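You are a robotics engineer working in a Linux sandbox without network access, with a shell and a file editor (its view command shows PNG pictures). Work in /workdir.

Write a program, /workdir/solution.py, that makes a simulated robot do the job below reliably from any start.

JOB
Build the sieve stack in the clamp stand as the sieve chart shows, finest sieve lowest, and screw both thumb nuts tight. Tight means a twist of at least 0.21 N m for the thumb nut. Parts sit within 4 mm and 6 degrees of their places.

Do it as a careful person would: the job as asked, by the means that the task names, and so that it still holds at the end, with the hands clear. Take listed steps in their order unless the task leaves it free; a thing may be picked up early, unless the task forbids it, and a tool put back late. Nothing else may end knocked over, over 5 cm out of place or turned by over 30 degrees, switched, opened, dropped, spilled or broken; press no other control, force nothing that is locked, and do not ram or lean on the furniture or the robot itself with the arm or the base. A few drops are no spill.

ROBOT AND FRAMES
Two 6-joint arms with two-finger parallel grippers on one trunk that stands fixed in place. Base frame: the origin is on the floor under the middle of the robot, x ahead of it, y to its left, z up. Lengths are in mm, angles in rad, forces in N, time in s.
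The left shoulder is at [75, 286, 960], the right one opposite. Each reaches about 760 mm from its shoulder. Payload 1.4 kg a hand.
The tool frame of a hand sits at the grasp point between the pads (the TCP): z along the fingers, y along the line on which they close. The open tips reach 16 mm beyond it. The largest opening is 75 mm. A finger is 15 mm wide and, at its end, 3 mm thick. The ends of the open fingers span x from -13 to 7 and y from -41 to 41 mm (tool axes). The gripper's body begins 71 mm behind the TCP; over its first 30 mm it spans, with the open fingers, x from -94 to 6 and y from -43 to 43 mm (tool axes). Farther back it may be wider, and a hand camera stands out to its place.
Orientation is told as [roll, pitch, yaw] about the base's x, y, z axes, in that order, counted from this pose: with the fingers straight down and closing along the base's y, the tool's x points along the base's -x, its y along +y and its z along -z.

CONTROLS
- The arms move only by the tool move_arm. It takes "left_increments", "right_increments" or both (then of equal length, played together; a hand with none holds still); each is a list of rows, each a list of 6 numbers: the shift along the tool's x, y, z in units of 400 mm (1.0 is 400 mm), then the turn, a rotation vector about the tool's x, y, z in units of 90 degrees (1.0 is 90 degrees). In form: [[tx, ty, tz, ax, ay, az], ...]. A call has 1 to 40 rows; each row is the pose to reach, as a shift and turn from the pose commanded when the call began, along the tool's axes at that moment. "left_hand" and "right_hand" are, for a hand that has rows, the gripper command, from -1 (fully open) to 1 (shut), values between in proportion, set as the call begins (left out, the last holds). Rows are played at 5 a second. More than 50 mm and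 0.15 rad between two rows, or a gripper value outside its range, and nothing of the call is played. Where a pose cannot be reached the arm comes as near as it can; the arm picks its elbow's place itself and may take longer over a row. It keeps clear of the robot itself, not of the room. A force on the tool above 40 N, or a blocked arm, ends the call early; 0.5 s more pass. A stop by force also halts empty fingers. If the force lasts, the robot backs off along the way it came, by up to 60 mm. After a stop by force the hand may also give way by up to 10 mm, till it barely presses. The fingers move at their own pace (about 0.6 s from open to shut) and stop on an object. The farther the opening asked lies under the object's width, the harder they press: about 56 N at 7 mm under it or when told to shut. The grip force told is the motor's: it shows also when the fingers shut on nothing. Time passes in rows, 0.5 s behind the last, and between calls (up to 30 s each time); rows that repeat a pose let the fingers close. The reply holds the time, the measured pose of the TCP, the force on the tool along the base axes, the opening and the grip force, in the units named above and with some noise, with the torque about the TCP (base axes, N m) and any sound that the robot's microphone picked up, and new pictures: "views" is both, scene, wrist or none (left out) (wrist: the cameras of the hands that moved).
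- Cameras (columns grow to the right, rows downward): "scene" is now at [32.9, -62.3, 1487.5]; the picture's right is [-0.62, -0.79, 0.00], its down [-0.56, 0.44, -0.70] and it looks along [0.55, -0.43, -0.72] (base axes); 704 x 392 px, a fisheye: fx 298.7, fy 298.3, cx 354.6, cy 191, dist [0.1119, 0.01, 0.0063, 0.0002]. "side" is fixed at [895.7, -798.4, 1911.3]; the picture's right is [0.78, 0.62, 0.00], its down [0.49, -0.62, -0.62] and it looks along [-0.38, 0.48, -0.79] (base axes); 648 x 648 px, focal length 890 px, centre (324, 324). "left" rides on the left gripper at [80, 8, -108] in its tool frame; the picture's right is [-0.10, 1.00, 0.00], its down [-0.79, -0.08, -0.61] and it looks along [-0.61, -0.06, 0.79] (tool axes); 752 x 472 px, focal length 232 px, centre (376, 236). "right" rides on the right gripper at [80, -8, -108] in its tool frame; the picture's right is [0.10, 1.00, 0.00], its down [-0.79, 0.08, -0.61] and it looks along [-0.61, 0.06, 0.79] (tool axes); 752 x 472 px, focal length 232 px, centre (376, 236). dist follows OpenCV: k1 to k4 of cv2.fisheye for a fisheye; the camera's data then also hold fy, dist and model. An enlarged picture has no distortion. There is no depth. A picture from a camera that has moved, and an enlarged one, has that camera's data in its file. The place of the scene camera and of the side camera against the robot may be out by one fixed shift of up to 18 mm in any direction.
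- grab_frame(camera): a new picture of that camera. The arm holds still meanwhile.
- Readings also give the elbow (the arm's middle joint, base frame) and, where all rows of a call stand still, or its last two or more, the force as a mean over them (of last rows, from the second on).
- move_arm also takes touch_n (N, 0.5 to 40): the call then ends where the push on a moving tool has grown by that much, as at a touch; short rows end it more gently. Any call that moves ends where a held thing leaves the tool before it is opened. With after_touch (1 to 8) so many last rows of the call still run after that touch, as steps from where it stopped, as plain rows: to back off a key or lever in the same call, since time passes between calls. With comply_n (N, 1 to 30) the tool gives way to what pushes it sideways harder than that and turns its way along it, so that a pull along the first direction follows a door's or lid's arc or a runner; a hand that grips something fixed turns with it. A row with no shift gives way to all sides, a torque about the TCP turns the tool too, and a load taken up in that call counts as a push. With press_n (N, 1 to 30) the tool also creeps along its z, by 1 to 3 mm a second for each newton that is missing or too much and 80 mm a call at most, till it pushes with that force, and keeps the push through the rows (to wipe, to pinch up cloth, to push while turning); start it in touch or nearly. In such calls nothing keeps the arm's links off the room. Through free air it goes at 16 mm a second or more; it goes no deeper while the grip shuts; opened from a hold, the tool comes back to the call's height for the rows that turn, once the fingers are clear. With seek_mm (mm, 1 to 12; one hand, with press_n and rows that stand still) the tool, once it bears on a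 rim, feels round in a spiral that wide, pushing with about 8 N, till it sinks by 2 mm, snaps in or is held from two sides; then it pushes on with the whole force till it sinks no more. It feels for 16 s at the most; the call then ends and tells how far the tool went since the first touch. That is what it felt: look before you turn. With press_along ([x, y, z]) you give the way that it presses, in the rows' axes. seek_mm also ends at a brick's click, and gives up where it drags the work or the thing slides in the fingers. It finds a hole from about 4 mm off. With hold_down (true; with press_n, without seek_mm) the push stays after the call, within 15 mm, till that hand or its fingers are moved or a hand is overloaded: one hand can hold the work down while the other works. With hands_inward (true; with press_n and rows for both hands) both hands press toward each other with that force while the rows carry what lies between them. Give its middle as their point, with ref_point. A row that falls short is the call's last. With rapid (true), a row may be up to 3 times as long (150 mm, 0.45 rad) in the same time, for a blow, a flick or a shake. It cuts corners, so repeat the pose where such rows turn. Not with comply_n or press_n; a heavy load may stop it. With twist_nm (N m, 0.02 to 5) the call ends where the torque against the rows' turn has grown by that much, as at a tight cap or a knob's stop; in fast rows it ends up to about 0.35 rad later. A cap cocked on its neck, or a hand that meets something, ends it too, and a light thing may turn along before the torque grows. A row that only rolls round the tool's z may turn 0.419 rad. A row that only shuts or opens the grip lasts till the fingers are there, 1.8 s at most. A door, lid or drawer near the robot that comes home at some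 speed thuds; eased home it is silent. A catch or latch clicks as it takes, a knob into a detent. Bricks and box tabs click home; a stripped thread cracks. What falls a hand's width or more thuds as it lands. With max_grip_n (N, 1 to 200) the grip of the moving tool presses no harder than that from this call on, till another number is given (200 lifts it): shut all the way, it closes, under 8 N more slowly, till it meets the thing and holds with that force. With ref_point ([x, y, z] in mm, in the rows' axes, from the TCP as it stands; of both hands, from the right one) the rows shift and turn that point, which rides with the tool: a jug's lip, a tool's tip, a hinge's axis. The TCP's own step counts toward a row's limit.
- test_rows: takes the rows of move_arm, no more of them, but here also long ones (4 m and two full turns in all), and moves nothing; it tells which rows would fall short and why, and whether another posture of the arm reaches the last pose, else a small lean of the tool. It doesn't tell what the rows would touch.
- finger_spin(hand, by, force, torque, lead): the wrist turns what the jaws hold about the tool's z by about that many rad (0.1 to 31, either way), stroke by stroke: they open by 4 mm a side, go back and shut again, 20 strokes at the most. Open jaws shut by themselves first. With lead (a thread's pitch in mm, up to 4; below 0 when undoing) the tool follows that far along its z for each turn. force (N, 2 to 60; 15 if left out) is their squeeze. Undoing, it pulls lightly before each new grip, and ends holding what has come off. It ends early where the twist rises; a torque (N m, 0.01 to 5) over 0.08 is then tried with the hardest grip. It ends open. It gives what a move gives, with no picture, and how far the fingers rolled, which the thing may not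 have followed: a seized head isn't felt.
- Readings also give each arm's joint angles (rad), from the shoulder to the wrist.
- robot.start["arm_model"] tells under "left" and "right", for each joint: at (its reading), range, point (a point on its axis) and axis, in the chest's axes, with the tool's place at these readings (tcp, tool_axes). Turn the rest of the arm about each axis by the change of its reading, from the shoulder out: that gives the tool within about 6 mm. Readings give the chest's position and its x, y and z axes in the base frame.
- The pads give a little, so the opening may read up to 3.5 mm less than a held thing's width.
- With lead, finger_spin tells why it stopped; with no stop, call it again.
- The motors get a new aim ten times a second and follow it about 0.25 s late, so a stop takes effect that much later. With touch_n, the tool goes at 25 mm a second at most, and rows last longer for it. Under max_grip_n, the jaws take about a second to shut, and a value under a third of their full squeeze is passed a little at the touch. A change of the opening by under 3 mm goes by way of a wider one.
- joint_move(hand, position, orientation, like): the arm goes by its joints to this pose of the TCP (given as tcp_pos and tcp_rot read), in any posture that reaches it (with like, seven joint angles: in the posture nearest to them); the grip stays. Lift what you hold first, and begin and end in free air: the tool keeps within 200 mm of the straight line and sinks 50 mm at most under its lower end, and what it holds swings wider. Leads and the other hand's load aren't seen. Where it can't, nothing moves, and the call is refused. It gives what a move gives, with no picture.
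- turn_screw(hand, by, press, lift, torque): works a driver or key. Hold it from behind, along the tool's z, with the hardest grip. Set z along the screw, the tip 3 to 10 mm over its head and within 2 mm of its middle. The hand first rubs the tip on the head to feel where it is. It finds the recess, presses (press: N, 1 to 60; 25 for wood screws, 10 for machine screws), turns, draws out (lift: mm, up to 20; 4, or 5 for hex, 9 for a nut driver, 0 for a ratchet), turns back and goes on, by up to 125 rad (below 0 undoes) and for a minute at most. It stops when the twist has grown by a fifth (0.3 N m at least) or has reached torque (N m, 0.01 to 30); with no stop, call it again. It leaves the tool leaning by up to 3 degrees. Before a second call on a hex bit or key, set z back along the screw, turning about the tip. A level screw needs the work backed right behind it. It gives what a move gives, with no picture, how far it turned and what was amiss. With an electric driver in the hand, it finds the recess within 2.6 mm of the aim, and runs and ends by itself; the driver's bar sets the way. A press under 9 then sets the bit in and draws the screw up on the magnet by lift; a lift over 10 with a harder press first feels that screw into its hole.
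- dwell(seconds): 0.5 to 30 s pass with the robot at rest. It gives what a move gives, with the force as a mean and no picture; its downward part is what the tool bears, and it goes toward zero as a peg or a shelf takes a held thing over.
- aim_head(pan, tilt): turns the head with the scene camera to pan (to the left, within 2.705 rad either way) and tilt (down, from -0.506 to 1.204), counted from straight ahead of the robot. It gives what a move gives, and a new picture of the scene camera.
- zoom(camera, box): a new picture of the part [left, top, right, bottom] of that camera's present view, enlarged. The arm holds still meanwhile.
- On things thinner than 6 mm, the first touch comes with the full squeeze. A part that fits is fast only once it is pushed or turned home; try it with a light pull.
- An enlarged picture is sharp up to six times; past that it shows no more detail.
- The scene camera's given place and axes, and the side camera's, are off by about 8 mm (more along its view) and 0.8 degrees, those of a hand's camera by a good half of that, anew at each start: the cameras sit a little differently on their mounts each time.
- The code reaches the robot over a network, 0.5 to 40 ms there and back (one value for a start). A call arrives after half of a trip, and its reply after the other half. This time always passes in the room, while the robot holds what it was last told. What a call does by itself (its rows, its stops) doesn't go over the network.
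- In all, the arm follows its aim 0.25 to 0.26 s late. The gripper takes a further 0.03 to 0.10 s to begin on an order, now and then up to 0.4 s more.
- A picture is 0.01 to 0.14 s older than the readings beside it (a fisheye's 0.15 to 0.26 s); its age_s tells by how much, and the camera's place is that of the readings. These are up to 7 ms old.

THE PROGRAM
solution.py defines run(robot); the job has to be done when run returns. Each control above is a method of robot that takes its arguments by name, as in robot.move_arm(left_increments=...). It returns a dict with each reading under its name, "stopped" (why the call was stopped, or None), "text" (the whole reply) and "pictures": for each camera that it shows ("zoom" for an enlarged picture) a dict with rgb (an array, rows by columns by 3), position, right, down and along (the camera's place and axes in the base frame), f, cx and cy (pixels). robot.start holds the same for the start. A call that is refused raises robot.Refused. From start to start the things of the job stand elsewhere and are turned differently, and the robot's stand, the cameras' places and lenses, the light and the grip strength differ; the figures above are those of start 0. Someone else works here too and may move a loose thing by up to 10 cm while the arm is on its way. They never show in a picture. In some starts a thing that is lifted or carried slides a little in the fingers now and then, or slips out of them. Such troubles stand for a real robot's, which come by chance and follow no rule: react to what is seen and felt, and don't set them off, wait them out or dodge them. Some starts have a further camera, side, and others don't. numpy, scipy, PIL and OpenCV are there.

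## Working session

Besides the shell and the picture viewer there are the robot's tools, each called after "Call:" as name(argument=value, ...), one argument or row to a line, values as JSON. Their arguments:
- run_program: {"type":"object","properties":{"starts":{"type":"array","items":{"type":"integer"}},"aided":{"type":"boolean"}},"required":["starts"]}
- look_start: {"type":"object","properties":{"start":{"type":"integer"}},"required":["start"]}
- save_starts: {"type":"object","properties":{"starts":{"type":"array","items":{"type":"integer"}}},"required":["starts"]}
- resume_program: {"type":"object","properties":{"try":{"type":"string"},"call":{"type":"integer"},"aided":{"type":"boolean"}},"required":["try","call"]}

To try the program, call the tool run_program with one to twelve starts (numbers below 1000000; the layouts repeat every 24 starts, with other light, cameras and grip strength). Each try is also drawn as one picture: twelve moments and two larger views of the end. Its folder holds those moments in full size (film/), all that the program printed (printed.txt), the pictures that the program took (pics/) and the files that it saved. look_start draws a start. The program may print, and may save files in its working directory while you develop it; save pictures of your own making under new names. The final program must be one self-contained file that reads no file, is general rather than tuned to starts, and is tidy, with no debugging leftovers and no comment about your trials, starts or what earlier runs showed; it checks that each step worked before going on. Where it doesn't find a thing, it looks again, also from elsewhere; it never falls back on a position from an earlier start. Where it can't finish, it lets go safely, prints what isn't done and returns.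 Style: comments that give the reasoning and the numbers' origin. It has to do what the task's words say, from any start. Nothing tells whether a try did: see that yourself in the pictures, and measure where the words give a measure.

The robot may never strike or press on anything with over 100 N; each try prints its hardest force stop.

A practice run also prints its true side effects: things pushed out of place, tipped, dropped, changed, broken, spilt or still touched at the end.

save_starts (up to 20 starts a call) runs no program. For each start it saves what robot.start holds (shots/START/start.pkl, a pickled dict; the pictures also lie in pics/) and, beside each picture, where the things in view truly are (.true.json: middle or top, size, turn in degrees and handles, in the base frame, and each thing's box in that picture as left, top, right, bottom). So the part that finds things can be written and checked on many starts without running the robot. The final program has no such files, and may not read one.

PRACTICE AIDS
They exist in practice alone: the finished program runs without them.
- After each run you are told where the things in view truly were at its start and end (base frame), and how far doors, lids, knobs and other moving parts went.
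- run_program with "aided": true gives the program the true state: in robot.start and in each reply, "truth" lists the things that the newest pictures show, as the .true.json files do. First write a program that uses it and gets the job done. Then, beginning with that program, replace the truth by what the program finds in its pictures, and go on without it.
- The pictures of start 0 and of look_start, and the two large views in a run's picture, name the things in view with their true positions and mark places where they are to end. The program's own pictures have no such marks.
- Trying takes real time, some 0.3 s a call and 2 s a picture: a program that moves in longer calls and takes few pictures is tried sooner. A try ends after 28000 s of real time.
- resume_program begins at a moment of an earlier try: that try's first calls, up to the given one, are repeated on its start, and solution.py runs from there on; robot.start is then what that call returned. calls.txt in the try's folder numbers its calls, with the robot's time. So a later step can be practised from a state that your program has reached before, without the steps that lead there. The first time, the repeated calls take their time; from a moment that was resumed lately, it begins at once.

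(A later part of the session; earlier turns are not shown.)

```bash
cd /workdir && cat src/e_arm.py src/f_plan.py
```

```text
# ---------------------------------------------------------------------------
# The arms: reach, clearance, moves and the hand's camera.
# ---------------------------------------------------------------------------

# Link lengths from robot.start["arm_model"]: the first joint's place, then the
# offset to the shoulder, upper arm, cranked forearm, wrist, hand, and the TCP
# beside the hand's axis.
ARM_BASE = np.array([60.0, 300.0, 960.0])
SHOULDER, UPPER_ARM, FOREARM, CRANK = 20.0, 264.0, np.hypot(245, 60), np.arctan2(60, 245)
WRIST, HAND, TCP_ASIDE = 73.95, 166.4, 44.0
# The joints' ranges, less 0.03 for the lead of the commands. The
# elbow stays open enough for the wrist to pass the shoulder.
LOWEST = np.array([-2.5, -1.53, CRANK, -1.536, -1.536, -2.06])
HIGHEST = np.array([2.5, 2.06, 2.9, 1.536, 1.536, 2.06])
# Friction holds each joint this far behind its command, whichever way it goes.
STICKING = np.array([0.001, 0.0055, 0.0015, 0.013, 0.009, 0.009])
STIFFNESS = np.array([400, 400, 400, 13, 13, 8.5])  # N m a rad, from how the joints yield under a known force
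WIDEST = 75.0
# Posts (x, y, top, radius) that cover the trunk's beam and the arms' feet on it.
TRUNK = np.array([(0, y, 850, 158) for y in range(-360, 361, 60)] + [(60, y, 1020, 52) for y in (-300, 300)])


def posture(base, pose):
    """The six joint angles for a pose, and how many mm more the arm could stretch.
    Toward a pose that is too far, the arm reaches with its elbow still bent by 0.2."""
    position, axes = pose
    wrist = position - HAND * axes[:, 2] - TCP_ASIDE * axes[:, 0] - base
    out = unit(flat(wrist))
    across = np.cross(Z, out)
    link = unit(axes[:, 2] - (axes[:, 2] @ across) * across)
    x, z = (wrist - WRIST * link) @ out - SHOULDER, (wrist - WRIST * link)[2]
    bend = np.arccos(np.clip((x * x + z * z - UPPER_ARM ** 2 - FOREARM ** 2) / (2 * UPPER_ARM * FOREARM), -1, 0.98))
    lift = np.arctan2(x, z) - np.arctan2(FOREARM * np.sin(bend), UPPER_ARM + FOREARM * np.cos(bend))
    unrolled = np.cross(across, link)
    joints = [bearing(out), lift, bend + CRANK, wrap(np.arctan2(link @ out, link[2]) - lift - bend - CRANK),
              np.arcsin(np.clip(axes[:, 2] @ across, -1, 1)),
              np.arctan2(np.cross(unrolled, axes[:, 0]) @ axes[:, 2], unrolled @ axes[:, 0])]
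    return np.array(joints), UPPER_ARM + FOREARM - np.hypot(x, z)


def links(base, joints):
    """For six joint angles: the places of the elbow and of both wrist joints, and the hand's pose."""
    swing, lift, elbow, pitch, sideways, roll = joints
    out, across = ahead(swing), ahead(swing + 90 * DEG)
    ways = np.array([np.sin(a) * out + np.cos(a) * Z for a in (lift, lift + elbow - CRANK, lift + elbow + pitch)])
    places = base + SHOULDER * out + np.cumsum(ways * [[UPPER_ARM], [FOREARM], [WRIST]], 0)
    unrolled, along = np.cross(across, ways[2]), np.cos(sideways) * ways[2] + np.sin(sideways) * across
    axes = turn(along * roll) @ np.c_[unrolled, np.cross(along, unrolled), along]
    return places, (places[2] + axes @ (TCP_ASIDE, 0, HAND), axes)


def reach_margin(base, pose):
    """How far a pose lies inside the arm's range, in 0.01 rad. A nearly stretched arm
    is unsteady, so a mm of stretch counts for less, and a folded elbow for more."""
    joints, stretch = posture(base, pose)
    return min(0.7 * stretch, *100 * np.delete(joints - LOWEST, 2), *(100, 100, 250, 100, 100, 100) * (HIGHEST - joints))


@functools.cache
def hand_balls(side, gap):
    """Balls (x, y, z, radius) in the tool frame that cover the hand; the camera comes first."""
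    balls = [(92, 9 * side, -122, 15)] + [(x, side * x / 10, -126, 8) for x in range(0, 80, 12)]
    balls += [(x, y, -86, 15) for x in (-79, -55, -33, -9) for y in (-28, 0, 28)]
    balls += [(-TCP_ASIDE, 0, -130, 42)]
    backs, depths, thicknesses = np.array(FINGER[4:0:-1]).T
    for z in range(-65, 17, 9):
        back, thick = np.interp(z, depths, backs), np.interp(z, depths, thicknesses)
        balls += [(x, s * (gap / 2 + y), z, 0.5) for x in np.linspace(back, 7, int(2.7 - back / 10))
                  for y in (0, thick) for s in (-1, 1)]
    return np.array(balls)


def motor_balls(joints):
    """Balls in the tool frame that cover the motor on the back of
    the wrist, which is 56 mm square and ends 100 mm from its axis."""
    centres = np.array(list(itertools.product((-45, -65, -85), (-14, 14), (-14, 14))))
    centres = centres @ turn(-X * joints[4]) @ turn(Z * joints[5]) - (TCP_ASIDE, 0, HAND)
    return np.c_[centres, np.full(len(centres), 18)]


def posts_of(parts):
    """Upright cylinders (x, y, top, radius) that cover these parts."""
    return np.array([(*(p.pose[0] + p.pose[1] @ (x, y, top)), radius)
                     for p in parts for x, y, radius, top in p.shape.posts]).reshape(-1, 4)


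def between(a, b, step=20.0, angle=0.1):
    """Evenly spaced poses after a, up to b."""
    rotation = turn_vector(b[1] @ a[1].T)
    n = int(max(norm(b[0] - a[0]) / step, norm(rotation) / angle)) + 1
    return [(a[0] + (b[0] - a[0]) * k / n, turn(rotation * k / n) @ a[1]) for k in range(1, n + 1)]


def moved(pose, shift):
    return pose[0] + shift, pose[1]


def heading(axes):
    """The yaw of a hand."""
    return bearing(np.cross(axes[:, 1], Z))


class Arm:
    """One arm with its hand and camera. Poses are in the frame in which the parts were
    found; the readings differ from it by offset and skew, which the camera keeps up to date."""

    def __init__(self, robot, name):
        self.robot, self.name = robot, name
        self.side = 1 if name == "left" else -1
        self.base = ARM_BASE * (1, self.side, 1)
        self.offset, self.skew = np.zeros(3), LEVEL
        self.sag = np.zeros(6)  # how far weight holds each joint off its command
        self.mount, self.calibrated = (np.zeros(3), LEVEL), False
        self.held = self.hold = None  # the part in the hand, and its pose in the tool frame
        self.taken_at = None  # where that part stood, and the offset and skew there
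        self.tilts_tried = []  # on the part that is to be fitted next
        self.free_height = 0.0  # the hand must rise to this before it may go anywhere else
        self.read(robot.start)
        self.aim = self.reading
        self.camera = View.of(robot.start["pictures"][name], inverse(self.reading))

    def read(self, reply):
        self.reading = (np.array(reply[self.name + "_tcp_pos"], float),
                        Rotation.from_euler("xyz", reply[self.name + "_tcp_rot"]).as_matrix() @ FINGERS_DOWN)
        self.gap = reply[self.name + "_finger_gap"]
        self.torque = reply[self.name + "_wrist_torque"][2]

    @property
    def pose(self):
        return self.reading[0] - self.offset, self.skew @ self.reading[1]

    def as_read(self, pose):
        return pose[0] + self.offset, self.skew.T @ pose[1]

    def joints(self, pose):
        return np.clip(posture(self.base, self.as_read(pose))[0], LOWEST, HIGHEST)

    def reach(self, poses):
        return min(reach_margin(self.base, self.as_read(pose)) for pose in poses)

    def carrying(self, pose):
        """The hand's pose that holds the load at this one."""
        return compose(pose, inverse(self.hold))

    def leaning(self, pose):
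        """The axes with which the load can be held at this pose. The arm is unsteady in the last 18 mm of
        its stretch, so there the load leans back by up to 4 degrees, which each rim and rod still takes."""
        for angle in np.arange(5) * DEG:
            axes = pose[1] @ turn(-angle * Y)
            if posture(self.base, self.as_read(self.carrying((pose[0], axes))))[1] > 18:
                break
        return axes

    def clearances(self, poses, gap, posts, bench, load=None):
        """For each pose, how far the arm and its load (shape, hold) stay from the posts
        and the trunk, and the camera, which hangs under a tilted hand, from the bench."""
        posts = np.r_[posts, TRUNK - (*self.offset, 0)]
        balls = hand_balls(self.side, round(gap))
        if load:
            rim = [(*compose(load[1], (x * X + y * Y + radius * ahead(a), LEVEL))[0], 2)
                   for x, y, radius, _ in load[0].posts for a in np.arange(0, 2 * np.pi, 8 / radius)]
            balls = np.r_[balls, rim]
        found = []
        for pose in poses:
            joints = self.joints(pose)
            hand = np.r_[balls, motor_balls(joints)]
            elbow, *wrist = links(self.base - self.offset, joints)[0]
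            at = np.r_[pose[0] + hand[:, :3] @ pose[1].T, wrist, np.linspace(wrist[0], elbow, 5)[1:3]]
            radii = np.r_[hand[:, 3], [52] * 4]  # wrist and forearm are up to 90 mm thick
            aside = norm(at[:, None, :2] - posts[:, :2]) - posts[:, 3]
            over = at[:, None, 2] - posts[:, 2]
            apart = np.where((aside > 0) & (over > 0), np.hypot(aside, over), np.maximum(aside, over))
            found.append((apart - radii[:, None]).min(initial=at[0, 2] - radii[0] - bench))
        return np.array(found)

    def play(self, aims, opening=None, **options):
        """Command these poses, one a row."""
        if opening is not None:
            options[self.name + "_hand"] = 1 - 2 * opening / WIDEST
        aims = [aim for a, b in itertools.pairwise([self.aim, *aims]) for aim in between(a, b, 48, 0.145)]
        for first in range(0, len(aims), 40):
            steps = [compose(inverse(self.aim), aim) for aim in aims[first:first + 40]]
            options[self.name + "_increments"] = [np.r_[shift / 400, turn_vector(axes) / (90 * DEG)].tolist()
                                                  for shift, axes in steps]
            reply = self.robot.move_arm(**options)
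            # After a stop the robot takes the pose that it got to as its command, and swings back to it.
            cut_short = reply["stopped"] or any("out of reach" in key for key in reply)
            self.read(self.robot.dwell(seconds=1) if cut_short else reply)
            self.aim = self.reading if cut_short else aims[first + len(steps) - 1]
            if "left the tool" in (reply["stopped"] or ""):
                self.held = None
                raise Slipped(f"the {self.name} hand has lost its hold")
            if reply["stopped"]:
                raise Trouble(f"the {self.name} arm was stopped ({reply['stopped']})")

    def move(self, *poses, step=12.0):
        """Go through these poses in straight lines, step mm a row. Left alone, friction and weight would
        put the hand up to 10 mm off, so each joint's command leads by what they take from it."""
        path = [self.pose]
        for pose in poses:
            path += between(path[-1], pose, step)
        joints = np.array([self.joints(pose) for pose in path])
        commands = joints[1:] + self.sag + STICKING * np.tanh(np.diff(joints, axis=0) / 0.0015)
        aims = [links(self.base, command)[1] for command in commands]
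        self.play(aims + aims[-1:])
        # The sag is learnt in small steps, so that a hand that meets something does not come to press on it.
        behind = np.clip(joints[-1] - self.joints(self.pose), -0.006, 0.006)
        self.sag = np.clip(self.sag + 0.4 * behind, -0.025, 0.025)
        if norm(self.pose[0] - poses[-1][0]) > 25:
            raise Trouble(f"the {self.name} arm falls short")

    def pressing(self, aim, force):
        """The command that makes a hand which is held at aim press straight down with this force."""
        joints = posture(self.base, aim)[0]
        levers = np.array([(links(self.base, joints + 1e-3 * one)[1][0] - aim[0])[2] for one in np.eye(6)])
        return links(self.base, np.clip(joints - force * levers / STIFFNESS, LOWEST, HIGHEST))[1]

    def set_opening(self, opening, force=200):
        self.play([self.aim], opening, max_grip_n=force)

    def holding(self):
        """Whether something still keeps the fingers from the opening that they were told."""
        if self.held and abs(self.gap - GRIPS[self.held.shape].holding) < 2.5:
            self.held = None
        return self.held is not None

    def settle(self, goal, aside=1.0, up=2.0, tries=4):
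        """Bring the hand within these distances of goal; each move scatters by about 0.6 mm."""
        for _ in range(tries):
            lack = goal[0] - self.pose[0]
            if norm(lack[:2]) < aside and abs(lack[2]) < up and norm(turn_vector(goal[1] @ self.pose[1].T)) < 1.2 * DEG:
                break
            self.move(goal)

    def rise(self):
        self.settle(moved(self.pose, max(0, self.free_height - self.pose[0][2]) * Z), 5, 6, 2)

    def lower(self, goal):
        """Sink to goal in steps of 6 mm. Where the hand stays 6 mm
        behind, it presses with about 4 N; it then eases off and stops."""
        for pose in between(moved(goal, (self.pose[0] - goal[0]) * Z), goal, 6):
            self.move(pose)
            if (self.pose[0] - pose[0])[2] > 6:
                return self.move(self.pose)

    def route(self, goal, posts, bench):
        """Poses that lead to goal: straight if that is free, else drawn back or lifted on the way."""
        start = self.pose
        load = self.held and (self.held.shape, self.hold)

        high = max(start[0][2], goal[0][2])
        middle = between(start, goal, norm(goal[0] - start[0]) * 0.6 + 1e-6, 9)[0]
        routes = [[goal], [moved(start, (high - start[0][2]) * Z), moved(goal, (high - goal[0][2]) * Z), goal]]
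        for back, up, home in itertools.product((0, 50, 100, 150, 200, -50), (0, 40, 80), (self.base, -1e4 * X)):
            a, b, c = (moved(pose, up * Z + back * unit(flat(home - pose[0]))) for pose in (start, middle, goal))
            routes += [[b, goal], [a, goal], [c, goal], [a, c, goal]]
        # 25 mm of room are wanted, less only near an end that has less itself.
        at_ends = self.clearances([start, goal], self.gap, posts, bench, load)
        best, most = None, -np.inf
        for route in routes:
            poses = [p for a, b in itertools.pairwise([start, *route]) for p in between(a, b, 15)]
            if self.reach(poses) > min(3, self.reach([start, goal]) - 1):
                room = self.clearances(poses, self.gap, posts, bench, load)
                distances = norm(np.array([[position - start[0], position - goal[0]] for position, _ in poses]))
                spare = (room - (at_ends - 3 + 0.15 * distances).min(1, initial=25)).min()
                if spare > most and room.min() > min(6, at_ends.min() - 4):
                    best, most = route, spare
                if most > 0:
                    break
        if best is None or self.reach([goal]) < 0:
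            raise Trouble(f"the {self.name} arm has no free way")
        return best

    def outline(self, shape, pose):
        """Points on the edges that a shape would show to the camera."""
        return pose[0] + shape.edges(pose, self.camera_pose()[0])[0] @ pose[1].T

    def view(self, points, margin):
        """An enlarged picture that shows these points, as far as the camera can, with margin mm around them."""
        to_camera = compose(self.mount, inverse(self.pose))
        points = to_camera[0] + points @ to_camera[1].T
        points = points[self.camera.shows(self.camera.pixels(points))]
        if not len(points):
            raise Trouble(f"the {self.name} hand's camera looks past its work")
        pixels = self.camera.pixels(points)
        size = np.array(self.camera.rgb.shape[1::-1])
        border = margin * self.camera.f / ((points - self.camera.eye) @ self.camera.axes[:, 2:])
        low, high = np.maximum((pixels - border).min(0), 0), np.minimum((pixels + border).max(0), size)
        half = size / 2 * np.clip(((high - low) / size).max(), 1 / 6, 0.98)
        middle = np.clip((low + high) / 2, half + 1, size - half - 1)
        box = np.r_[middle - half, middle + half].round().astype(int).tolist()
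        picture = self.robot.zoom(camera=self.name, box=box)["pictures"]["zoom"]
        view = View.of(picture)
        # The picture's own camera pose is the freshest reading of the arm.
        self.reading = compose((view.eye, view.axes), inverse((self.camera.eye, self.camera.axes)))
        view.eye, view.axes = self.camera_pose()
        return view

    def camera_pose(self):
        return compose(compose(self.pose, inverse(self.mount)), (self.camera.eye, self.camera.axes))

    def calibrate_camera(self):
        """The camera sits up to 15 mm from where it is told; the open fingertips show where.
        Where they do not stand out, the hand is turned to put something else behind them."""
        self.set_opening(WIDEST)
        best = 0.6
        for yaw in (0, -30, 60, -90):
            if yaw:
                self.move((self.pose[0], turn(Z * yaw * DEG * self.side) @ self.pose[1]))
            tips = self.pose[0] + np.array([(7, 45, 16), (-18, -45, -12)]) @ self.pose[1].T
            fit = locate(self.view(tips, 20), FINGERTIPS, self.pose, 20, 0.5 * DEG, 0.5 * DEG)
            if fit.support > best:
                self.mount = compose(self.mount, compose(inverse(self.pose), fit.pose))
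                best, self.calibrated = fit.support, True
            if best > 0.75:
                break
        if not self.calibrated:
            raise Trouble(f"the {self.name} hand's camera does not make out its fingertips")

    def in_the_way(self):
        """What rides with the hand and hides things from its camera."""
        load = [(self.held.shape, compose(self.pose, self.hold))] if self.held else []
        return [(gripper(self.gap), self.pose)] + load

    def correct(self, seen, true):
        """Take it that a thing seen at one pose truly has the other: the hand is off by as much."""
        position, axes = compose(compose(true, inverse(seen)), self.pose)
        self.offset, self.skew = self.reading[0] - position, axes @ self.reading[1].T


# ---------------------------------------------------------------------------
# Planning: which arm takes a part, and how the hand is turned at both ends.
# ---------------------------------------------------------------------------

# For each shape: the opening that leaves it free, the one that holds it, and the
# fingertips' height on it. A sieve is held from inside by spreading the fingers:
# around it they would not pass between the rods.
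Grip = namedtuple("Grip", "free holding height")
GRIPS = {SIEVE: Grip(15, 42, 8.5), LID: Grip(48, 0, 10.5), BAR: Grip(48, 0, 2.5),
         SLEEVE: Grip(44, 0, 3.5), NUT: Grip(50, 0, 3.5)}

# The top of the stand is in reach of a tilted hand only, but beyond 52 degrees
# the camera under the hand would meet the bench.
BENCH_TILTS = np.arange(32, 53, 2) * DEG
LEVEL_TILTS = np.arange(76, 93, 2) * DEG
HOVER = 45.0  # this far over a part the fingertips clear it, wherever it truly is
RETREAT = 80.0  # this far back the fingertips are clear of the stand and the bar
LIFT_OUT = 27.0  # takes the fingertips 5 mm over the rim of the sieve that they were in
AMPLE = 14.0  # more ease than this gains nothing
# A level hand's camera looks upward, and sees enough of the stand to find it only from
# below the bar's seat. It then keeps it in sight in these short stages (back, up).
LEVEL_WAY = (80, -25), (70, -10), (60, 27), (35, 50)


def grip_on(shape, tilt):
    """The hand's pose in the frame of a part that it holds, heading along the part's x.
    The fingertips' lowest corners lie on the part's axis, so the pads bear along its height."""
    axes = hand_axes(0, tilt)
    corner = axes @ (7, 0, 16)
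    position = GRIPS[shape].height * Z - corner
    if shape is SIEVE:
        position[0] = -1.0  # the fingers' edges then meet the rim evenly, ahead and behind
    elif tilt > BENCH_TILTS[-1]:
        position[0] = -22.0  # keeps the bar's near end out of the gripper's body
    return position, axes


def standing(position, yaw):
    return position, turn(Z * yaw)


def together(eases):
    """The ease of a whole: a little under that of its tightest spot, so that the others count too."""
    return AMPLE - norm(AMPLE - np.minimum(eases, AMPLE))


class Carry:
    """A way to move a part: ease is the room, in mm, that its tightest spot leaves."""

    def __init__(self, ease, arm, tilt, pick_yaw, place_yaw):
        self.ease, self.arm, self.tilt, self.pick_yaw, self.place_yaw = ease, arm, tilt, pick_yaw, place_yaw


class End:
    """One end of a carry: the part's position, the hand's possible headings (any, if None), the stations (back, up)
    about it that the hand must reach, the posts around it, and the way in, where that is not the hand's heading."""

    def __init__(self, position, yaws, stations, posts, way_in=None):
        self.position, self.yaws, self.stations, self.posts, self.way_in = position, yaws, stations, posts, way_in

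    def best_yaw(self, arm, shape, tilt, bench):
        """(ease, yaw) of the best heading. 33 mm of stretch and 9 mm of clearance
        are ample, and then the heading straight out from the shoulder wins."""
        straight = bearing(self.position - arm.base)
        options = []
        for yaw in straight + np.arange(-70, 71, 7) * DEG if self.yaws is None else self.yaws:
            hand = compose(standing(self.position, yaw), grip_on(shape, tilt))
            way_in = ahead(yaw if self.way_in is None else self.way_in)
            poses = [moved(hand, up * Z - back * way_in) for back, up in self.stations]
            if self.way_in is not None:
                # Turned sideways, the hand tilts some degrees otherwise than now, and each costs 5 mm of stretch.
                poses.append((poses[0][0], hand_axes(yaw, tilt - 3 * DEG)))
            reach = arm.reach(poses)
            room = arm.clearances(poses, max(GRIPS[shape][:2]) - 6, self.posts, bench).min() if reach > -10 else 0
            options.append((together([0.7 * (reach - 3), 1.6 * room]) - 2 * abs(wrap(yaw - straight)), yaw))
        return max(options)


def plan_carry(arms, shape, pick, place, bench, tilts=BENCH_TILTS):
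    """The easiest way from one end to the other. The part stays level, so the tilt is the same at both."""
    carries = []
    for arm, tilt in itertools.product(arms, tilts):
        eases, yaws = zip(*(end.best_yaw(arm, shape, tilt, bench) for end in (pick, place)))
        # Between equals, a moderate tilt, the nearer arm and a way that has not yet failed are preferred.
        ease = (together(eases) - 0.2 * abs(tilt - tilts[3]) / DEG
                + 0.005 * arm.side * (pick.position - place.position)[1]
                - 1.5 * sum(abs(tilt - tried) < 3 * DEG for tried in arm.tilts_tried))
        carries.append(Carry(ease, arm, tilt, *yaws))
    return max(carries, key=lambda carry: carry.ease)
```

```bash
cd /workdir && cat src/b_shapes.py src/c_vision.py
```

```text
# ---------------------------------------------------------------------------
# Shapes: each body tells which edges it shows to an eye, and what it hides.
# ---------------------------------------------------------------------------

class Turned:
    """A body of revolution. The profile (r, z) runs up the outside and back
    down the inside; creases numbers the corners that show even face on."""

    def __init__(self, profile, creases):
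        self.start = np.array(profile, float)
        self.end = np.roll(self.start, -1, 0)
        self.normal = unit((self.end - self.start)[:, ::-1] * (1, -1))
        self.creases = creases
        radius, top = self.start.max(0)
        self.box = Hull(list(itertools.product((-radius, radius), (-radius, radius), (self.start[0, 1], top))))

    def edges(self, eye, step):
        reach, facing = norm(eye[:2]) + 1e-9, bearing(eye)
        for i, (r, z) in enumerate(self.start):
            before, after = self.normal[i - 1], self.normal[i]
            if r > 0:
                angle = np.arange(0, 2 * np.pi, step / r)
                view = np.c_[reach * np.cos(angle - facing) - r, np.full(len(angle), eye[2] - z)]
                fronts = (view @ before > 0).astype(int) + (view @ after > 0)
                convex = before[0] * after[1] > before[1] * after[0]
                angle = angle[(fronts == 1) & convex | (fronts == 2) & (i in self.creases)]
                out = np.c_[np.cos(angle), np.sin(angle), 0 * angle]
                yield r * out + z * Z, np.cross(Z, out)
            # A wall's outline runs where the view grazes it.
            length = norm(self.end[i] - self.start[i])
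            if after[0] > 0.5 and length > 2:
                cosine = (r - after[1] / after[0] * (eye[2] - z)) / reach
                for side in (-1, 1) if abs(cosine) < 1 else ():
                    out = ahead(facing + side * np.arccos(cosine))
                    along = after[0] * Z - after[1] * out
                    yield line_points(r * out + z * Z, along, length, step)

    def hides(self, points, eye):
        ray = unit(eye - points)[:, None]
        p = points[:, None]
        (r0, z0), (r1, z1) = self.start.T, self.end.T
        level = z0 == z1
        slope = (r1 - r0) / np.where(level, 1, z1 - z0)
        # Hits within 1.5 mm are the edge's own surface.
        near, far = 1.5, norm(eye - points)[:, None]
        with np.errstate(all="ignore"):
            t = (z0 - p[..., 2]) / ray[..., 2]
            r = norm(p[..., :2] + t[..., None] * ray[..., :2])
            hit = level & (t > near) & (t < far) & ((r - r0) * (r - r1) < 0)
            radius, growth = r0 + slope * (p[..., 2] - z0), slope * ray[..., 2]
            a = (ray[..., :2] ** 2).sum(-1) - growth ** 2
            b = (ray[..., :2] * p[..., :2]).sum(-1) - radius * growth
            root = np.sqrt(b * b - a * ((p[..., :2] ** 2).sum(-1) - radius ** 2))
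            for t in ((root - b) / a, (-root - b) / a):
                z = p[..., 2] + t * ray[..., 2]
                hit |= ~level & (t > near) & (t < far) & ((z - z0) * (z - z1) < 0)
        return hit.any(1)


class Hull:
    """A convex body that only hides things."""

    def __init__(self, corners):
        self.planes = np.unique(ConvexHull(corners).equations.round(6), axis=0)
        self.box = self

    def edges(self, eye, step):
        return ()

    def hides(self, points, eye):
        depth = points @ self.planes[:, :3].T + self.planes[:, 3]
        rate = unit(eye - points) @ self.planes[:, :3].T + 1e-12
        t = -depth / rate
        enter = np.where(rate < 0, t, 1.5).max(1)
        return np.where(rate > 0, t, 1e9).min(1) > enter + 0.1


class Block(Hull):
    """A box with upright bores, given as (x, radius)."""

    def __init__(self, size, bores=()):
        self.half = np.array(size) / 2
        self.middle = self.half * Z
        self.bores = bores
        super().__init__([self.middle + self.half * s for s in itertools.product((-1, 1), repeat=3)])

    def edges(self, eye, step):
        eye = eye - self.middle
        for k, s, t in itertools.product(range(3), (-1, 1), (-1, 1)):
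            i, j = (k + 1) % 3, (k + 2) % 3
            if s * eye[i] > self.half[i] or t * eye[j] > self.half[j]:
                corner = self.middle + self.half * (s * LEVEL[i] + t * LEVEL[j] - LEVEL[k])
                yield line_points(corner, LEVEL[k], 2 * self.half[k], step)
        for x, r in self.bores if abs(eye[2]) > self.half[2] else ():
            angle = np.arange(0, 2 * np.pi, step / r / 2)
            out = np.c_[np.cos(angle), np.sin(angle), 0 * angle]
            yield self.middle + x * X + np.sign(eye[2]) * self.half * Z + r * out, np.cross(Z, out)


class Wire:
    """A fixed outline, for a body that is always seen from the same side."""

    def __init__(self, corners):
        self.corners = np.array(corners, float)
        self.box = self

    def edges(self, eye, step):
        return [line_points(a, unit(b - a), norm(b - a), step) for a, b in itertools.pairwise(self.corners)]

    def hides(self, points, eye):
        return np.zeros(len(points), bool)


def line_points(start, along, length, step):
    n = max(1, round(length / step))
    return start + np.outer((np.arange(n) + 0.5) * length / n, along), np.tile(along, (n, 1))


class Shape:
    """Bodies that move as one. step is the spacing of the edge samples, and posts are upright
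    cylinders (x, y, radius, height) that cover it, to keep clear of. Each body has
    its place in the shape's frame, and a play by which it may slide sideways from there."""

    def __init__(self, bodies, step, posts=(), places=0.0, plays=0.0):
        self.bodies, self.step, self.posts = bodies, step, posts
        self.places, self.plays = np.zeros((len(bodies), 3)) + places, np.zeros(len(bodies)) + plays

    def joined(self, other, at, play):
        """This shape with another one set on it."""
        return Shape(self.bodies + other.bodies, self.step,
                     self.posts + [(x + at[0], y + at[1], r, top + at[2]) for x, y, r, top in other.posts],
                     np.r_[self.places, other.places + at], np.r_[self.plays, other.plays + play])

    def hides(self, pose, points, eye):
        points, eye = (points - pose[0]) @ pose[1], (eye - pose[0]) @ pose[1]
        hidden = np.zeros(len(points), bool)
        for body, at in zip(self.bodies, self.places):
            # Only lines of sight that pass through the body's box need a closer look.
            ask = np.flatnonzero(~hidden & body.box.hides(points - at, eye - at))
            hidden[ask] = body.hides(points[ask] - at, eye - at)
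        return hidden

    def edges(self, pose, eye, others=()):
        """Points and tangents, in the shape's frame, and the bodies' numbers, of the edges
        that the eye sees past the shape itself and past others, a list of (shape, pose)."""
        found = [(points + at, tangents, np.full(len(points), number))
                 for number, (body, at) in enumerate(zip(self.bodies, self.places))
                 for points, tangents in body.edges((eye - pose[0]) @ pose[1] - at, self.step)]
        edges = [np.concatenate(column) for column in zip(*found)]
        for shape, where in [(self, pose), *others]:
            seen = ~shape.hides(where, pose[0] + edges[0] @ pose[1].T, eye)
            edges = [column[seen] for column in edges]
        return edges


# The parts' sizes, as measured on the parts. Each frame sits under the middle
# of its part; the bar's and the stand's x runs through both holes or rods.
ROD_X, ROD_TOP, PLATE_TOP = 58.0, 246.0, 14.0
SPIGOT = 6.0  # how deep a sieve or the lid sits in the sieve below
PITCH = 30.0 - SPIGOT
LID_SEAT = PLATE_TOP + 7 * PITCH
BAR_SEAT = LID_SEAT + 22
SLEEVE_SEAT = BAR_SEAT + 12
NUT_SEAT = SLEEVE_SEAT + 16
THREAD_START = ROD_TOP - 7  # a nut slides on this far before its thread takes

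ROD = Turned([(0, PLATE_TOP), (3.95, PLATE_TOP), (3.95, 218), (3.7, 218), (3.7, 245), (2.7, ROD_TOP), (0, ROD_TOP)],
             (2,))
RING = Turned([(26.8, PLATE_TOP), (30.5, PLATE_TOP), (30.5, 19), (26.8, 19)], range(4))
STAND = Shape([ROD, ROD, Block((149.5, 75, 12)), RING], 2.5,
              [(x, y, 29, 19) for x in (-52, 0, 52) for y in (-15, 15)]
              + [(x, 0, 4, ROD_TOP) for x in (-ROD_X, ROD_X)], [-ROD_X * X, ROD_X * X, 2 * Z, 0 * Z])
SIEVE = Shape([Turned([(0, 0), (23.7, 0), (25.8, 2.2), (25.8, 6), (28, 6), (29, 6.7), (29, 7.9), (27.5, 9.1),
                       (27.5, 10.4), (27.5, 26.3), (29, 28.2), (29, 29), (28.4, 30), (27.2, 30), (26.5, 29.3),
                       (26.5, 7), (0, 7)], (8, 9, 14))], 1.5, [(0, 0, 29, 30)])
LID = Shape([Turned([(0, 0), (24, 0), (25.8, 2.2), (25.8, 6), (29, 6), (29, 8), (12, 8), (12, 21.2), (11.2, 22),
                     (0, 22)], (5, 6, 7))], 1.2, [(0, 0, 29, 8), (0, 0, 12, 22)])
BAR = Shape([Block((144, 24, 12), [(-ROD_X, 5.15), (ROD_X, 5.15)])], 2.0, [(x, 0, 14, 12) for x in range(-60, 61, 15)])
SLEEVE = Shape([Turned([(5, 0), (9.5, 0), (10, 0.5), (10, 15.5), (9.5, 16), (5, 16)], (3, 5))],
               0.6, [(0, 0, 10, 16)])
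NUT = Shape([Turned([(4.2, 0), (7.5, 0), (8, 0.5), (8, 5), (13, 5), (14, 6), (14, 14), (13, 15), (4.2, 15)],
                    (6, 8))], 0.7, [(0, 0, 14, 15)])

# A finger in the tool frame: corners (x, z) of its wedge, and its thickness at each.
FINGER = [(7, 16, 2.5), (-4.5, 16, 2.5), (-55, -45, 20), (-92, -55, 24), (-92, -65, 26), (7, -65, 26)]
# The outline that the fully open fingers show to their own camera.
FINGERTIPS = Shape([Wire(np.array([(7, 44.9, -12), (7, 43, -1.6), (7, 40, 15), (7, 37.5, 16), (-4.5, 37.5, 16),
                                   (-18, 37.5, 0.9)]) * (1, side, 1)) for side in (-1, 1)], 0.7)


def gripper(gap):
    """The fingers at this opening, and the body behind them."""
    return Shape([Hull([(x, side * (gap / 2 + k * thick), z) for x, z, thick in FINGER for k in (0, 1)])
                  for side in (-1, 1)] + [Hull(list(itertools.product((-94, 6), (-43, 43), (-101, -71))))], 1.0)


# ---------------------------------------------------------------------------
# Seeing: lay a shape's edges onto the edges in a picture.
# ---------------------------------------------------------------------------

DIRECTIONS = 12  # edge directions that the coarse search tells apart
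SURE = 0.55  # a true outline finds edges along half to three quarters of its length
FAINT = 0.06  # an edge counts by half where the brightness changes by this share a pixel
PLAIN = (BAR, SLEEVE, NUT)  # small or straight outlines are the most easily mistaken


def shrunk(picture, scale):
    return cv2.resize(picture, None, fx=scale, fy=scale, interpolation=cv2.INTER_AREA)


class View:
    """A picture and its pinhole camera; axes holds right, down and along as columns."""

    def __init__(self, rgb, eye, axes, f, centre):
        self.rgb, self.eye, self.axes, self.f, self.centre = rgb, eye, axes, f, np.array(centre, float)
        self.smooth = cv2.GaussianBlur(rgb.astype(np.float32), (0, 0), 0.8)
        self.maps = {}

    @classmethod
    def of(cls, picture, change=(np.zeros(3), LEVEL)):
        axes = turn(turn_vector(np.c_[picture["right"], picture["down"], picture["along"]].astype(float)))
        eye, axes = compose(change, (np.array(picture["position"], float), axes))
        return cls(np.asarray(picture["rgb"]), eye, axes, picture["f"], (picture["cx"], picture["cy"]))

    def pixels(self, points):
        local = (points - self.eye) @ self.axes
        return self.centre - 0.5 + self.f * local[..., :2] / np.maximum(local[..., 2:], 1.0)

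    def shows(self, pixels, border=0):
        return ((pixels >= border) & (pixels <= np.array(self.rgb.shape[1::-1]) - 1 - border)).all(-1)

    def colours(self, pixels):
        grid = pixels.reshape(len(pixels), -1, 2).astype(np.float32)
        found = cv2.remap(self.smooth, grid, None, cv2.INTER_LINEAR, borderMode=cv2.BORDER_REPLICATE)
        return found.reshape(*pixels.shape[:-1], 3)

    def outline(self, pose, points, tangents):
        """Where edge points appear, and the edges' normals there."""
        world = pose[0] + points @ pose[1].T
        pixels = self.pixels(world)
        along = unit(self.pixels(world + 0.1 * tangents @ pose[1].T) - pixels)
        return pixels, along[:, ::-1] * (1, -1)

    def edge_maps(self, scale):
        """For each direction, a shrunken map of how clearly an edge runs that way. Edges are found at a finer
        scale and thinned to their crests, so that close ones stay apart and soft shadows count for little."""
        finer = min(1.0, 2.5 * scale)
        small = np.log(shrunk(self.smooth, finer) + 20)  # so that edges in the shade count too
        gx, gy = (cv2.Sobel(small, cv2.CV_32F, i, 1 - i, scale=1 / 8) for i in (1, 0))
        xx, xy, yy = (np.einsum("ijk,ijk->ij", a, b) for a, b in ((gx, gx), (gx, gy), (gy, gy)))
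        ways = np.float32([ahead(k * np.pi / DIRECTIONS)[:2] for k in range(DIRECTIONS)])
        slopes = [np.sqrt(np.abs(c * c * xx + 2 * c * s * xy + s * s * yy)) for c, s in ways]
        maps = []
        for k, (across, step) in enumerate(zip(slopes, ways.round().astype(int))):
            crest = across >= np.maximum(np.roll(across, step, (1, 0)), np.roll(across, -step, (1, 0)))
            clear = crest * np.maximum(across - 1.5 * slopes[k - DIRECTIONS // 2], 0) / (across + FAINT)
            spread = cv2.GaussianBlur(shrunk(cv2.dilate(clear, np.ones((3, 3))), scale / finer), (0, 0), 0.6)
            maps.append(np.pad(spread[1:-1, 1:-1], 1))
        return np.array(maps)

    def edge_peaks(self, pixels, normals, span):
        """Offsets and clearness (0 to 1) of all edges within span pixels along each normal."""
        offsets = np.arange(-span - 2, span + 3)
        line = pixels[:, None] + offsets[:, None] * normals[:, None]
        sideways = (normals[:, ::-1] * (1, -1))[:, None]
        profile = sum(self.colours(line + k * sideways) for k in (-1.5, 0, 1.5)) / 3
        slope = norm(profile[:, 2:] - profile[:, :-2]) / 2
        before, here, after = slope[:, :-2], slope[:, 1:-1], slope[:, 2:]
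        peak = (here >= before) & (here > after)
        exact = offsets[2:-2] + peak * (after - before) / np.maximum(4 * here - 2 * before - 2 * after, 1e-6)
        contrast = (here / (profile[:, 2:-2].mean(-1) + 25)) ** 2
        return exact, peak * contrast / (contrast + FAINT ** 2)


def direction_bins(normals):
    return np.round(bearing(normals.T) * DIRECTIONS / np.pi).astype(int) % DIRECTIONS


class Fit:
    """A pose found in a picture. support is the share of the outline that
    lies on edges, and slides tells how far each body lies from its place."""

    def __init__(self, pose, support, slides=None):
        self.pose, self.support, self.slides = pose, support, slides


def chance_support(shape):
    """The support that an outline can find on mere clutter."""
    return 0.44 if shape in PLAIN else 0.34


def refine(view, shape, pose, guess, spread, others=(), start=1.2):
    """Pull the outline onto the edges near it, from start mm away down to a pixel.
    spread (along and about its own x, y and z) is how far the truth may lie from guess."""
    slides = np.zeros_like(shape.places)
    prior = 1 / np.square(np.r_[spread, np.repeat(shape.plays, 2)] + 1e-4)
    for stage, width in enumerate(start * np.array([1, 1, 0.7, 0.5, 0.35, 0.25, 0.15, 0.1])):
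        if stage in (0, 3):
            edges = shape.edges(pose, view.eye, others)
            shown = view.shows(view.pixels(pose[0] + edges[0] @ pose[1].T), 4)
            if shown.sum() < 15:
                return Fit(pose, 0.0)
            points, tangents, owners = (column[shown] for column in edges)
            pivot = points.mean(0)
        middle, world = pose[0] + pose[1] @ pivot, pose[0] + (points + slides[owners]) @ pose[1].T
        pixels, normals = view.outline(pose, points + slides[owners], tangents)
        sigma = max(width * view.f / norm(middle - view.eye), 0.9)
        offsets, clearness = view.edge_peaks(pixels, normals, int(2.5 * sigma) + 1)
        share = clearness * np.exp(-0.5 * (offsets / sigma) ** 2)
        miss = (share * offsets).sum(1) / (share.sum(1) + 1e-9)
        # Neighbouring samples err together, so each counts as good to 2 px only.
        weight = share.max(1) / max(2.0, sigma) ** 2
        moves = [*pose[1].T, *(np.cross(axis, world - middle) for axis in pose[1].T)]
        rates = np.stack([((view.pixels(world + 1e-3 * m) - pixels) * normals).sum(1) / 1e-3 for m in moves], 1)
        sliding = np.eye(len(slides))[owners, :, None] * rates[:, None, :2]
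        rates = np.c_[rates, sliding.reshape(len(rates), -1)]
        lack = np.r_[(guess[0] + guess[1] @ pivot - middle) @ pose[1], turn_vector(pose[1].T @ guess[1]),
                     -slides[:, :2].ravel()]
        step = np.linalg.solve(np.diag(prior) + rates.T @ (rates * weight[:, None]),
                               prior * lack + rates.T @ (miss * weight))
        axes = pose[1] @ turn(step[3:6])
        pose = middle + pose[1] @ step[:3] - axes @ pivot, axes
        slides[:, :2] += step[6:].reshape(-1, 2)
    return Fit(pose, share.max(1).mean(), slides)


def search(view, edges, guess, reach, angles, grain, count):
    """Try all poses within reach mm and these angles of guess, in steps of grain mm.
    Returns the best ones whose outlines differ in the picture."""
    points, tangents = edges
    pivot = points.mean(0)
    size = np.percentile(norm(points - pivot), 90)
    middle = guess[0] + guess[1] @ pivot
    scale = min(1.0, round((middle - view.eye) @ view.axes[:, 2] / view.f / grain, 2))
    if scale not in view.maps:
        view.maps[scale] = view.edge_maps(scale)
    maps = view.maps[scale]

    def steps(limit, step):
        n = int(limit / step + 0.5)
        return np.arange(-n, n + 1) * step

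    # The steps in depth and angle shift the outline's far points by 1.2 and 2 grains.
    deep = 1.2 * grain * norm(middle - view.eye) / size
    shifts = np.array(list(itertools.product(*[steps(reach, grain)] * 2, steps(reach, deep))))
    shifts = shifts[norm(shifts) < reach + deep / 2] @ turn_onto(Z, unit(middle - view.eye)).T
    found = []
    for vector in itertools.product(*(steps(angle, 2 * grain / size) for angle in angles)):
        axes = turn(vector) @ guess[1]
        _, normals = view.outline((middle, axes), points - pivot, tangents)
        x, y, z = (np.float32((middle - view.eye + (points - pivot) @ axes.T) @ view.axes).T[:, :, None]
                   + np.float32(shifts @ view.axes).T[:, None])
        u, v = (np.clip(np.int32(w / z * np.float32(view.f * scale) + np.float32(centre * scale)), 0, n - 1)
                for w, centre, n in zip((x, y), view.centre, maps.shape[:0:-1]))
        scores = maps[direction_bins(normals)[:, None], v, u].mean(0)
        top = np.argsort(-scores)[:12]
        found += zip(scores[top], zip(middle + shifts[top] - axes @ pivot, itertools.repeat(axes)))
    found.sort(key=lambda f: -f[0])
    best, outlines = [], []
    for score, pose in found:
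        if len(best) == count or score < 0.75 * found[0][0]:
            break
        outline = view.pixels(pose[0] + points @ pose[1].T)
        if all(norm(outline - other).mean() > 1.5 / scale for other in outlines):
            best.append(pose)
            outlines.append(outline)
    return best


def locate(view, shape, guess, reach, tilt, yaw=0.0, others=()):
    """Find a shape that lies within reach mm, tilt and yaw of guess. A wide search goes in coarse steps;
    as rims show several edges within 2 mm, each of its finds is then followed up in fine ones."""
    points, tangents, _ = shape.edges(guess, view.eye, others)
    shown = np.flatnonzero(view.shows(view.pixels(guess[0] + points @ guess[1].T)))
    if len(shown) < 15:
        return Fit(guess, 0.0)
    some = shown[np.linspace(0, len(shown) - 1, 110).astype(int)]
    edges, angles = (points[some], tangents[some]), np.array([tilt, tilt, yaw])
    fine = min(0.45 * shape.step, 0.8)
    grain = max(fine, reach / 15)
    poses = search(view, edges, guess, reach, angles, grain, 5)
    if grain > 1.3 * fine:
        poses = [near for pose in poses
                 for near in search(view, edges, pose, 2.5 * grain, np.minimum(angles, 1.2 * DEG), fine, 1)]
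    spread = np.r_[[reach] * 3, angles] / 2
    return max((refine(view, shape, pose, guess, spread, others, fine) for pose in poses),
               key=lambda fit: fit.support)


def locate_widening(view, shape, guess, reach, tilt, yaw, others):
    """Like locate, but where the find is not sure, a search twice as wide gets its chance too."""
    fit = locate(view, shape, guess, reach, tilt, yaw, others)
    if fit.support > SURE:
        return fit
    wider = locate(view, shape, guess, min(2 * reach + 6, 55), min(2.5 * tilt, 12 * DEG), min(2.5 * yaw, 12 * DEG),
                   others)
    return wider if wider.support > fit.support + (0.1 if shape in PLAIN else 0.03) else fit
```

```bash
cd /workdir && cat src/d_survey.py; cat dev/b.sh dev/m0.py dev/lg.sh; ls; ls dev | head -80
```

```text
# ---------------------------------------------------------------------------
# Finding the parts with the head camera.
# ---------------------------------------------------------------------------

BENCH_AREA = (240, 720, -620, 420)  # x and y limits: what the arms can reach of a bench ahead
BENCH_HEIGHTS = np.arange(690, 871, 15)  # 15 changes a rim's size in the picture by 2 %

# The chart's order from the bottom up, and the colour of each label band in the shade.
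BANDS = {"pan": (10, 8, 6), "0.125 mm sieve": (74, 63, 48), "0.25 mm sieve": (37, 18, 54),
         "0.5 mm sieve": (12, 16, 27), "1 mm sieve": (18, 27, 11), "2 mm sieve": (110, 84, 10),
         "4 mm sieve": (50, 10, 6)}

SHAPES = dict.fromkeys(BANDS, SIEVE) | {"stand": STAND, "lid": LID, "bar": BAR, "sleeve": SLEEVE, "nut": NUT}

# For each shape: the height of the face by which it is spotted from above, and
# the turn after which it looks the same again.
FACES = {SIEVE: (29, 0), STAND: (16, np.pi), BAR: (12, np.pi), LID: (8, 0), NUT: (15, 0), SLEEVE: (16, 0)}
PLAN_SCALE = 0.55  # the search runs at about 1 px a mm, the head camera's sharpness
SPOTTED = 0.44  # the support that chance can give somewhere on a whole bench


class Part:
    def __init__(self, name, shape, pose, support=0.0):
        self.name, self.shape, self.pose, self.support = name, shape, pose, support


def fisheye_pixel(picture, point):
    x, y, z = ((point - picture["position"]) @ picture[k] for k in ("right", "down", "along"))
    angle = np.arctan2(np.hypot(x, y), z)
    angle *= 1 + sum(k * angle ** (2 * i + 2) for i, k in enumerate(picture["dist"]))
    return np.array([picture["cx"], picture["cy"]]) + picture["f"] * angle * unit(np.array([x, y]))


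def plan_view(tiles, height):
    """Join pictures from one eye into one that looks straight down, at 1.6 px a mm
    on the given level. In it every level circle is a true circle."""
    k, eye, (x0, x1, y0, y1) = 1.6, tiles[0].eye, BENCH_AREA
    size = int(k * (y1 - y0)), int(k * (x1 - x0))
    u, v = np.meshgrid(np.linspace(0, size[0], 3), np.linspace(0, size[1], 3))
    marks = np.stack([x1 - (v + 0.5) / k, y1 - (u + 0.5) / k, 0 * u + height], -1).reshape(-1, 3)
    total = 0
    for tile in tiles:
        rows, columns = (np.minimum(np.arange(n), np.arange(n)[::-1]) for n in tile.rgb.shape[:2])
        fade = np.minimum(np.minimum.outer(rows, columns), 60).astype(np.float32)[..., None]
        warp = cv2.findHomography(tile.pixels(marks), np.c_[u.ravel(), v.ravel()])[0]
        total = total + cv2.warpPerspective(np.dstack([tile.rgb * fade, fade]), warp, size)
    return View(total[..., :3] / (total[..., 3:] + 1e-6), eye, np.c_[-Y, -X, -Z],
                k * (eye[2] - height), (k * (y1 - eye[1]), k * (x1 - eye[0])))


def slide_scores(maps, pixels, normals, span):
    """The mean edge clearness under an outline, for every shift of it up to span (x, y)."""
    height, width = maps[0].shape
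    total = np.zeros((2 * span[1] + 1, 2 * span[0] + 1), np.float32)
    for (u, v), k in zip((np.round(pixels).astype(int) - span).tolist(), direction_bins(normals)):
        u0, v0, u1, v1 = max(u, 0), max(v, 0), min(u + total.shape[1], width), min(v + total.shape[0], height)
        if u0 < u1 and v0 < v1:
            total[v0 - v:v1 - v, u0 - u:u1 - u] += maps[k][v0:v1, u0:u1]
    return total / max(len(pixels), 1)


def peaks(scores, count, apart):
    """The best local maxima of a map, as (score, (x, y))."""
    v, u = np.nonzero(scores >= np.maximum(cv2.dilate(scores, np.ones((2 * apart + 1,) * 2)), 1e-3))
    return [(scores[v[i], u[i]], np.array([u[i], v[i]])) for i in np.argsort(-scores[v, u])[:count]]


def spot(view, maps, shape, bench, count):
    """Likely poses of a shape on the bench, best first, by its face seen from above."""
    (face, period), scale = FACES[shape], PLAN_SCALE
    points, tangents, _ = shape.edges((np.zeros(3), LEVEL), 1e4 * Z)
    on_face = np.abs(points[:, 2] - face) < 2.1
    middle = np.array([np.mean(BENCH_AREA[:2]), np.mean(BENCH_AREA[2:]), bench])
    span = np.array(maps[0].shape[::-1]) // 2
    mm = (view.eye[2] - bench - face) / view.f / scale
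    found = []
    for yaw in np.arange(0, period + 1e-6, 2 * DEG):
        pixels, normals = view.outline((middle, turn(Z * yaw)), points[on_face][::2], tangents[on_face][::2])
        for score, at in peaks(slide_scores(maps, (pixels + 0.5) * scale - 0.5, normals, span), count, 5):
            found.append((score, (middle + view.axes[:, :2] @ (at - span) * mm, turn(Z * yaw))))
    return sorted(found, key=lambda f: -f[0])[:count]


def wall_colours(view, shape, pose, radius, heights):
    """Colours of a round part's near wall at this radius and these heights."""
    facing = bearing((view.eye - pose[0]) @ pose[1])
    points = pose[0] + np.array([radius * ahead(facing + a) + z * Z
                                 for a in np.linspace(-1, 1, 31) for z in heights]) @ pose[1].T
    pixels = view.pixels(points)
    pixels = pixels[~shape.hides(pose, points, view.eye) & view.shows(pixels)]
    return view.colours(pixels) if len(pixels) else np.full((1, 3), 128.0)


def band_mismatch(view, pose, names):
    """How unlike the named sieves' colours a band is. Hue counts more than
    brightness, and only the best quarter counts, as lettering covers much of it."""
    band = wall_colours(view, SIEVE, pose, 27.5, (13.5, 15, 17, 19, 21, 22.5))
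    apart = np.log(band + 12)[:, None] - np.log(np.array([BANDS[name] for name in names]) + 12)
    brighter = apart.mean(-1)
    return np.percentile(np.hypot(norm(apart - brighter[..., None]), 0.45 * brighter), 25, axis=0)


def levels_off(view, stand, names):
    """All sieves have the same outline, so a stack of them may be found a level too high or low.
    With three of the named bands in view, their colours tell by how many levels it lies higher."""
    def mismatches(shift):
        poses = [compose(stand, ((PLATE_TOP + (level + shift) * PITCH) * Z, LEVEL)) for level in range(len(names))]
        return [band_mismatch(view, pose, [name]) for pose, name in zip(poses, names)
                if view.shows(view.pixels(pose[0] + 18 * Z + 27 * unit(flat(view.eye - pose[0]))))]

    if len(mismatches(0)) < 3:
        return 0
    return min((-1, 0, 1), key=lambda shift: np.mean(mismatches(shift)) + 0.1 * abs(shift))


def colour_suits(view, shape, pose):
    """Lid and nuts are brass, with far less blue than the bench; sleeves are black."""
    if shape is SLEEVE:
        return np.median(wall_colours(view, shape, pose, 10, (5, 8, 11))) < 70
    if shape in (LID, NUT):
        wall = (12, (12, 15, 18)) if shape is LID else (14, (8, 10, 12))
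        red, _, blue = np.median(wall_colours(view, shape, pose, *wall), 0)
        return blue < 0.42 * red
    return True


def bench_height(tiles):
    """The rims' known size tells how far away the bench is."""
    view = plan_view(tiles, BENCH_HEIGHTS.mean())
    maps = view.edge_maps(PLAN_SCALE)
    rims = max((spot(view, maps, SIEVE, height, 5) for height in BENCH_HEIGHTS),
               key=lambda rims: sum(score for score, _ in rims))
    return np.median([refine(view, SIEVE, pose, pose, (20, 20, 20, 0, 0, 0)).pose[0][2]
                      for _, pose in rims])


def find_parts(tiles, bench, names, known):
    """Those of the named parts that stand upright on the bench, apart from the known ones."""
    view = plan_view(tiles, bench)
    maps = view.edge_maps(PLAN_SCALE)
    parts = []
    for shape, (_, period) in FACES.items():
        wanted = [name for name in names if SHAPES[name] is shape]
        spread = (3, 3, 0.1, 0, 0, 0.01 * period)
        likely = spot(view, maps, shape, bench, 5 if period else len(wanted) + 16) if wanted else []
        found = []
        for fit in sorted((refine(view, shape, pose, pose, spread) for _, pose in likely), key=lambda f: -f.support):
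            middle = fit.pose[0][None] + 8 * Z
            taken = any(norm(fit.pose[0] - p.pose[0]) < 18 or p.shape.hides(p.pose, middle, view.eye)[0]
                        for p in known + parts + found)
            if (len(found) < len(wanted) and not taken and fit.support > SPOTTED
                    and colour_suits(view, shape, fit.pose)):
                found.append(Part(wanted[0], shape, fit.pose, fit.support))
        if shape is SIEVE and found:
            for i, j in zip(*linear_sum_assignment([band_mismatch(view, p.pose, wanted) for p in found])):
                found[i].name = wanted[j]
        parts += found
    return parts


#!/bin/bash
# dev/b.sh MAIN [RUN CALL]: builds a development solution.py
cd /workdir; { cat src/*.py dev/harness.py; if [ -n "$2" ]; then echo "RESUME = ('$2', $3)"; else echo "RESUME = None"; fi; cat dev/$1.py; } > solution.py; python3 -m py_compile solution.py
def main(job):
    if job is None: job = Job(SPY); job.done = 0
    else: job.assemble()
    steps = steps_of(job)[job.done:]
    while steps and attempt(job, *steps[0]):
        steps.pop(0); job.done += 1; checkpoint(job)
    clear_hands(job); print('left', len(steps))
#!/bin/bash
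# dev/lg.sh RUN a b [grep]: log lines of calls a..b
awk -v a=$2 -v b=$3 '{n=($1=="!!")?$2:$1; if (n+0>0) c=n+0; if (c>=a && c<=b) print}' /workdir/runs/$1/log.txt | grep -E "${4:-.}" | sed -E 's/ +/ /g; s/ [0-9.]+s$//; s/\[ /[/g' | cut -c1-130
__pycache__
data
dev
mont.py
pics
runs
shots
solution.py
src
src_old1
src_old2
src_old3
src_old4
src_old5
src_old6
src_old7
src_old8
start0
b.sh
barplan.py
bench.py
conv.py
db.py
decoy.py
dr.py
ds.py
e1.py
e2.py
e3.py
e4.py
e5.py
e6.py
e7.py
e8.py
e9.py
ed.py
fs.py
harness.py
hs.py
hz.py
k2.py
kin.py
lay.py
lg.sh
m0.py
m1.py
m2.py
m3.py
m4.py
m5.py
m6.py
mk.sh
mkbench.py
mm.py
mock.py
mv.py
notes.py
pnp.py
prof.py
refit.py
sheet.py
simctl.py
st.py
tplan.py
tq.py
tsurvey.py
tswing.py
util.py
v.py
xbase.py
```

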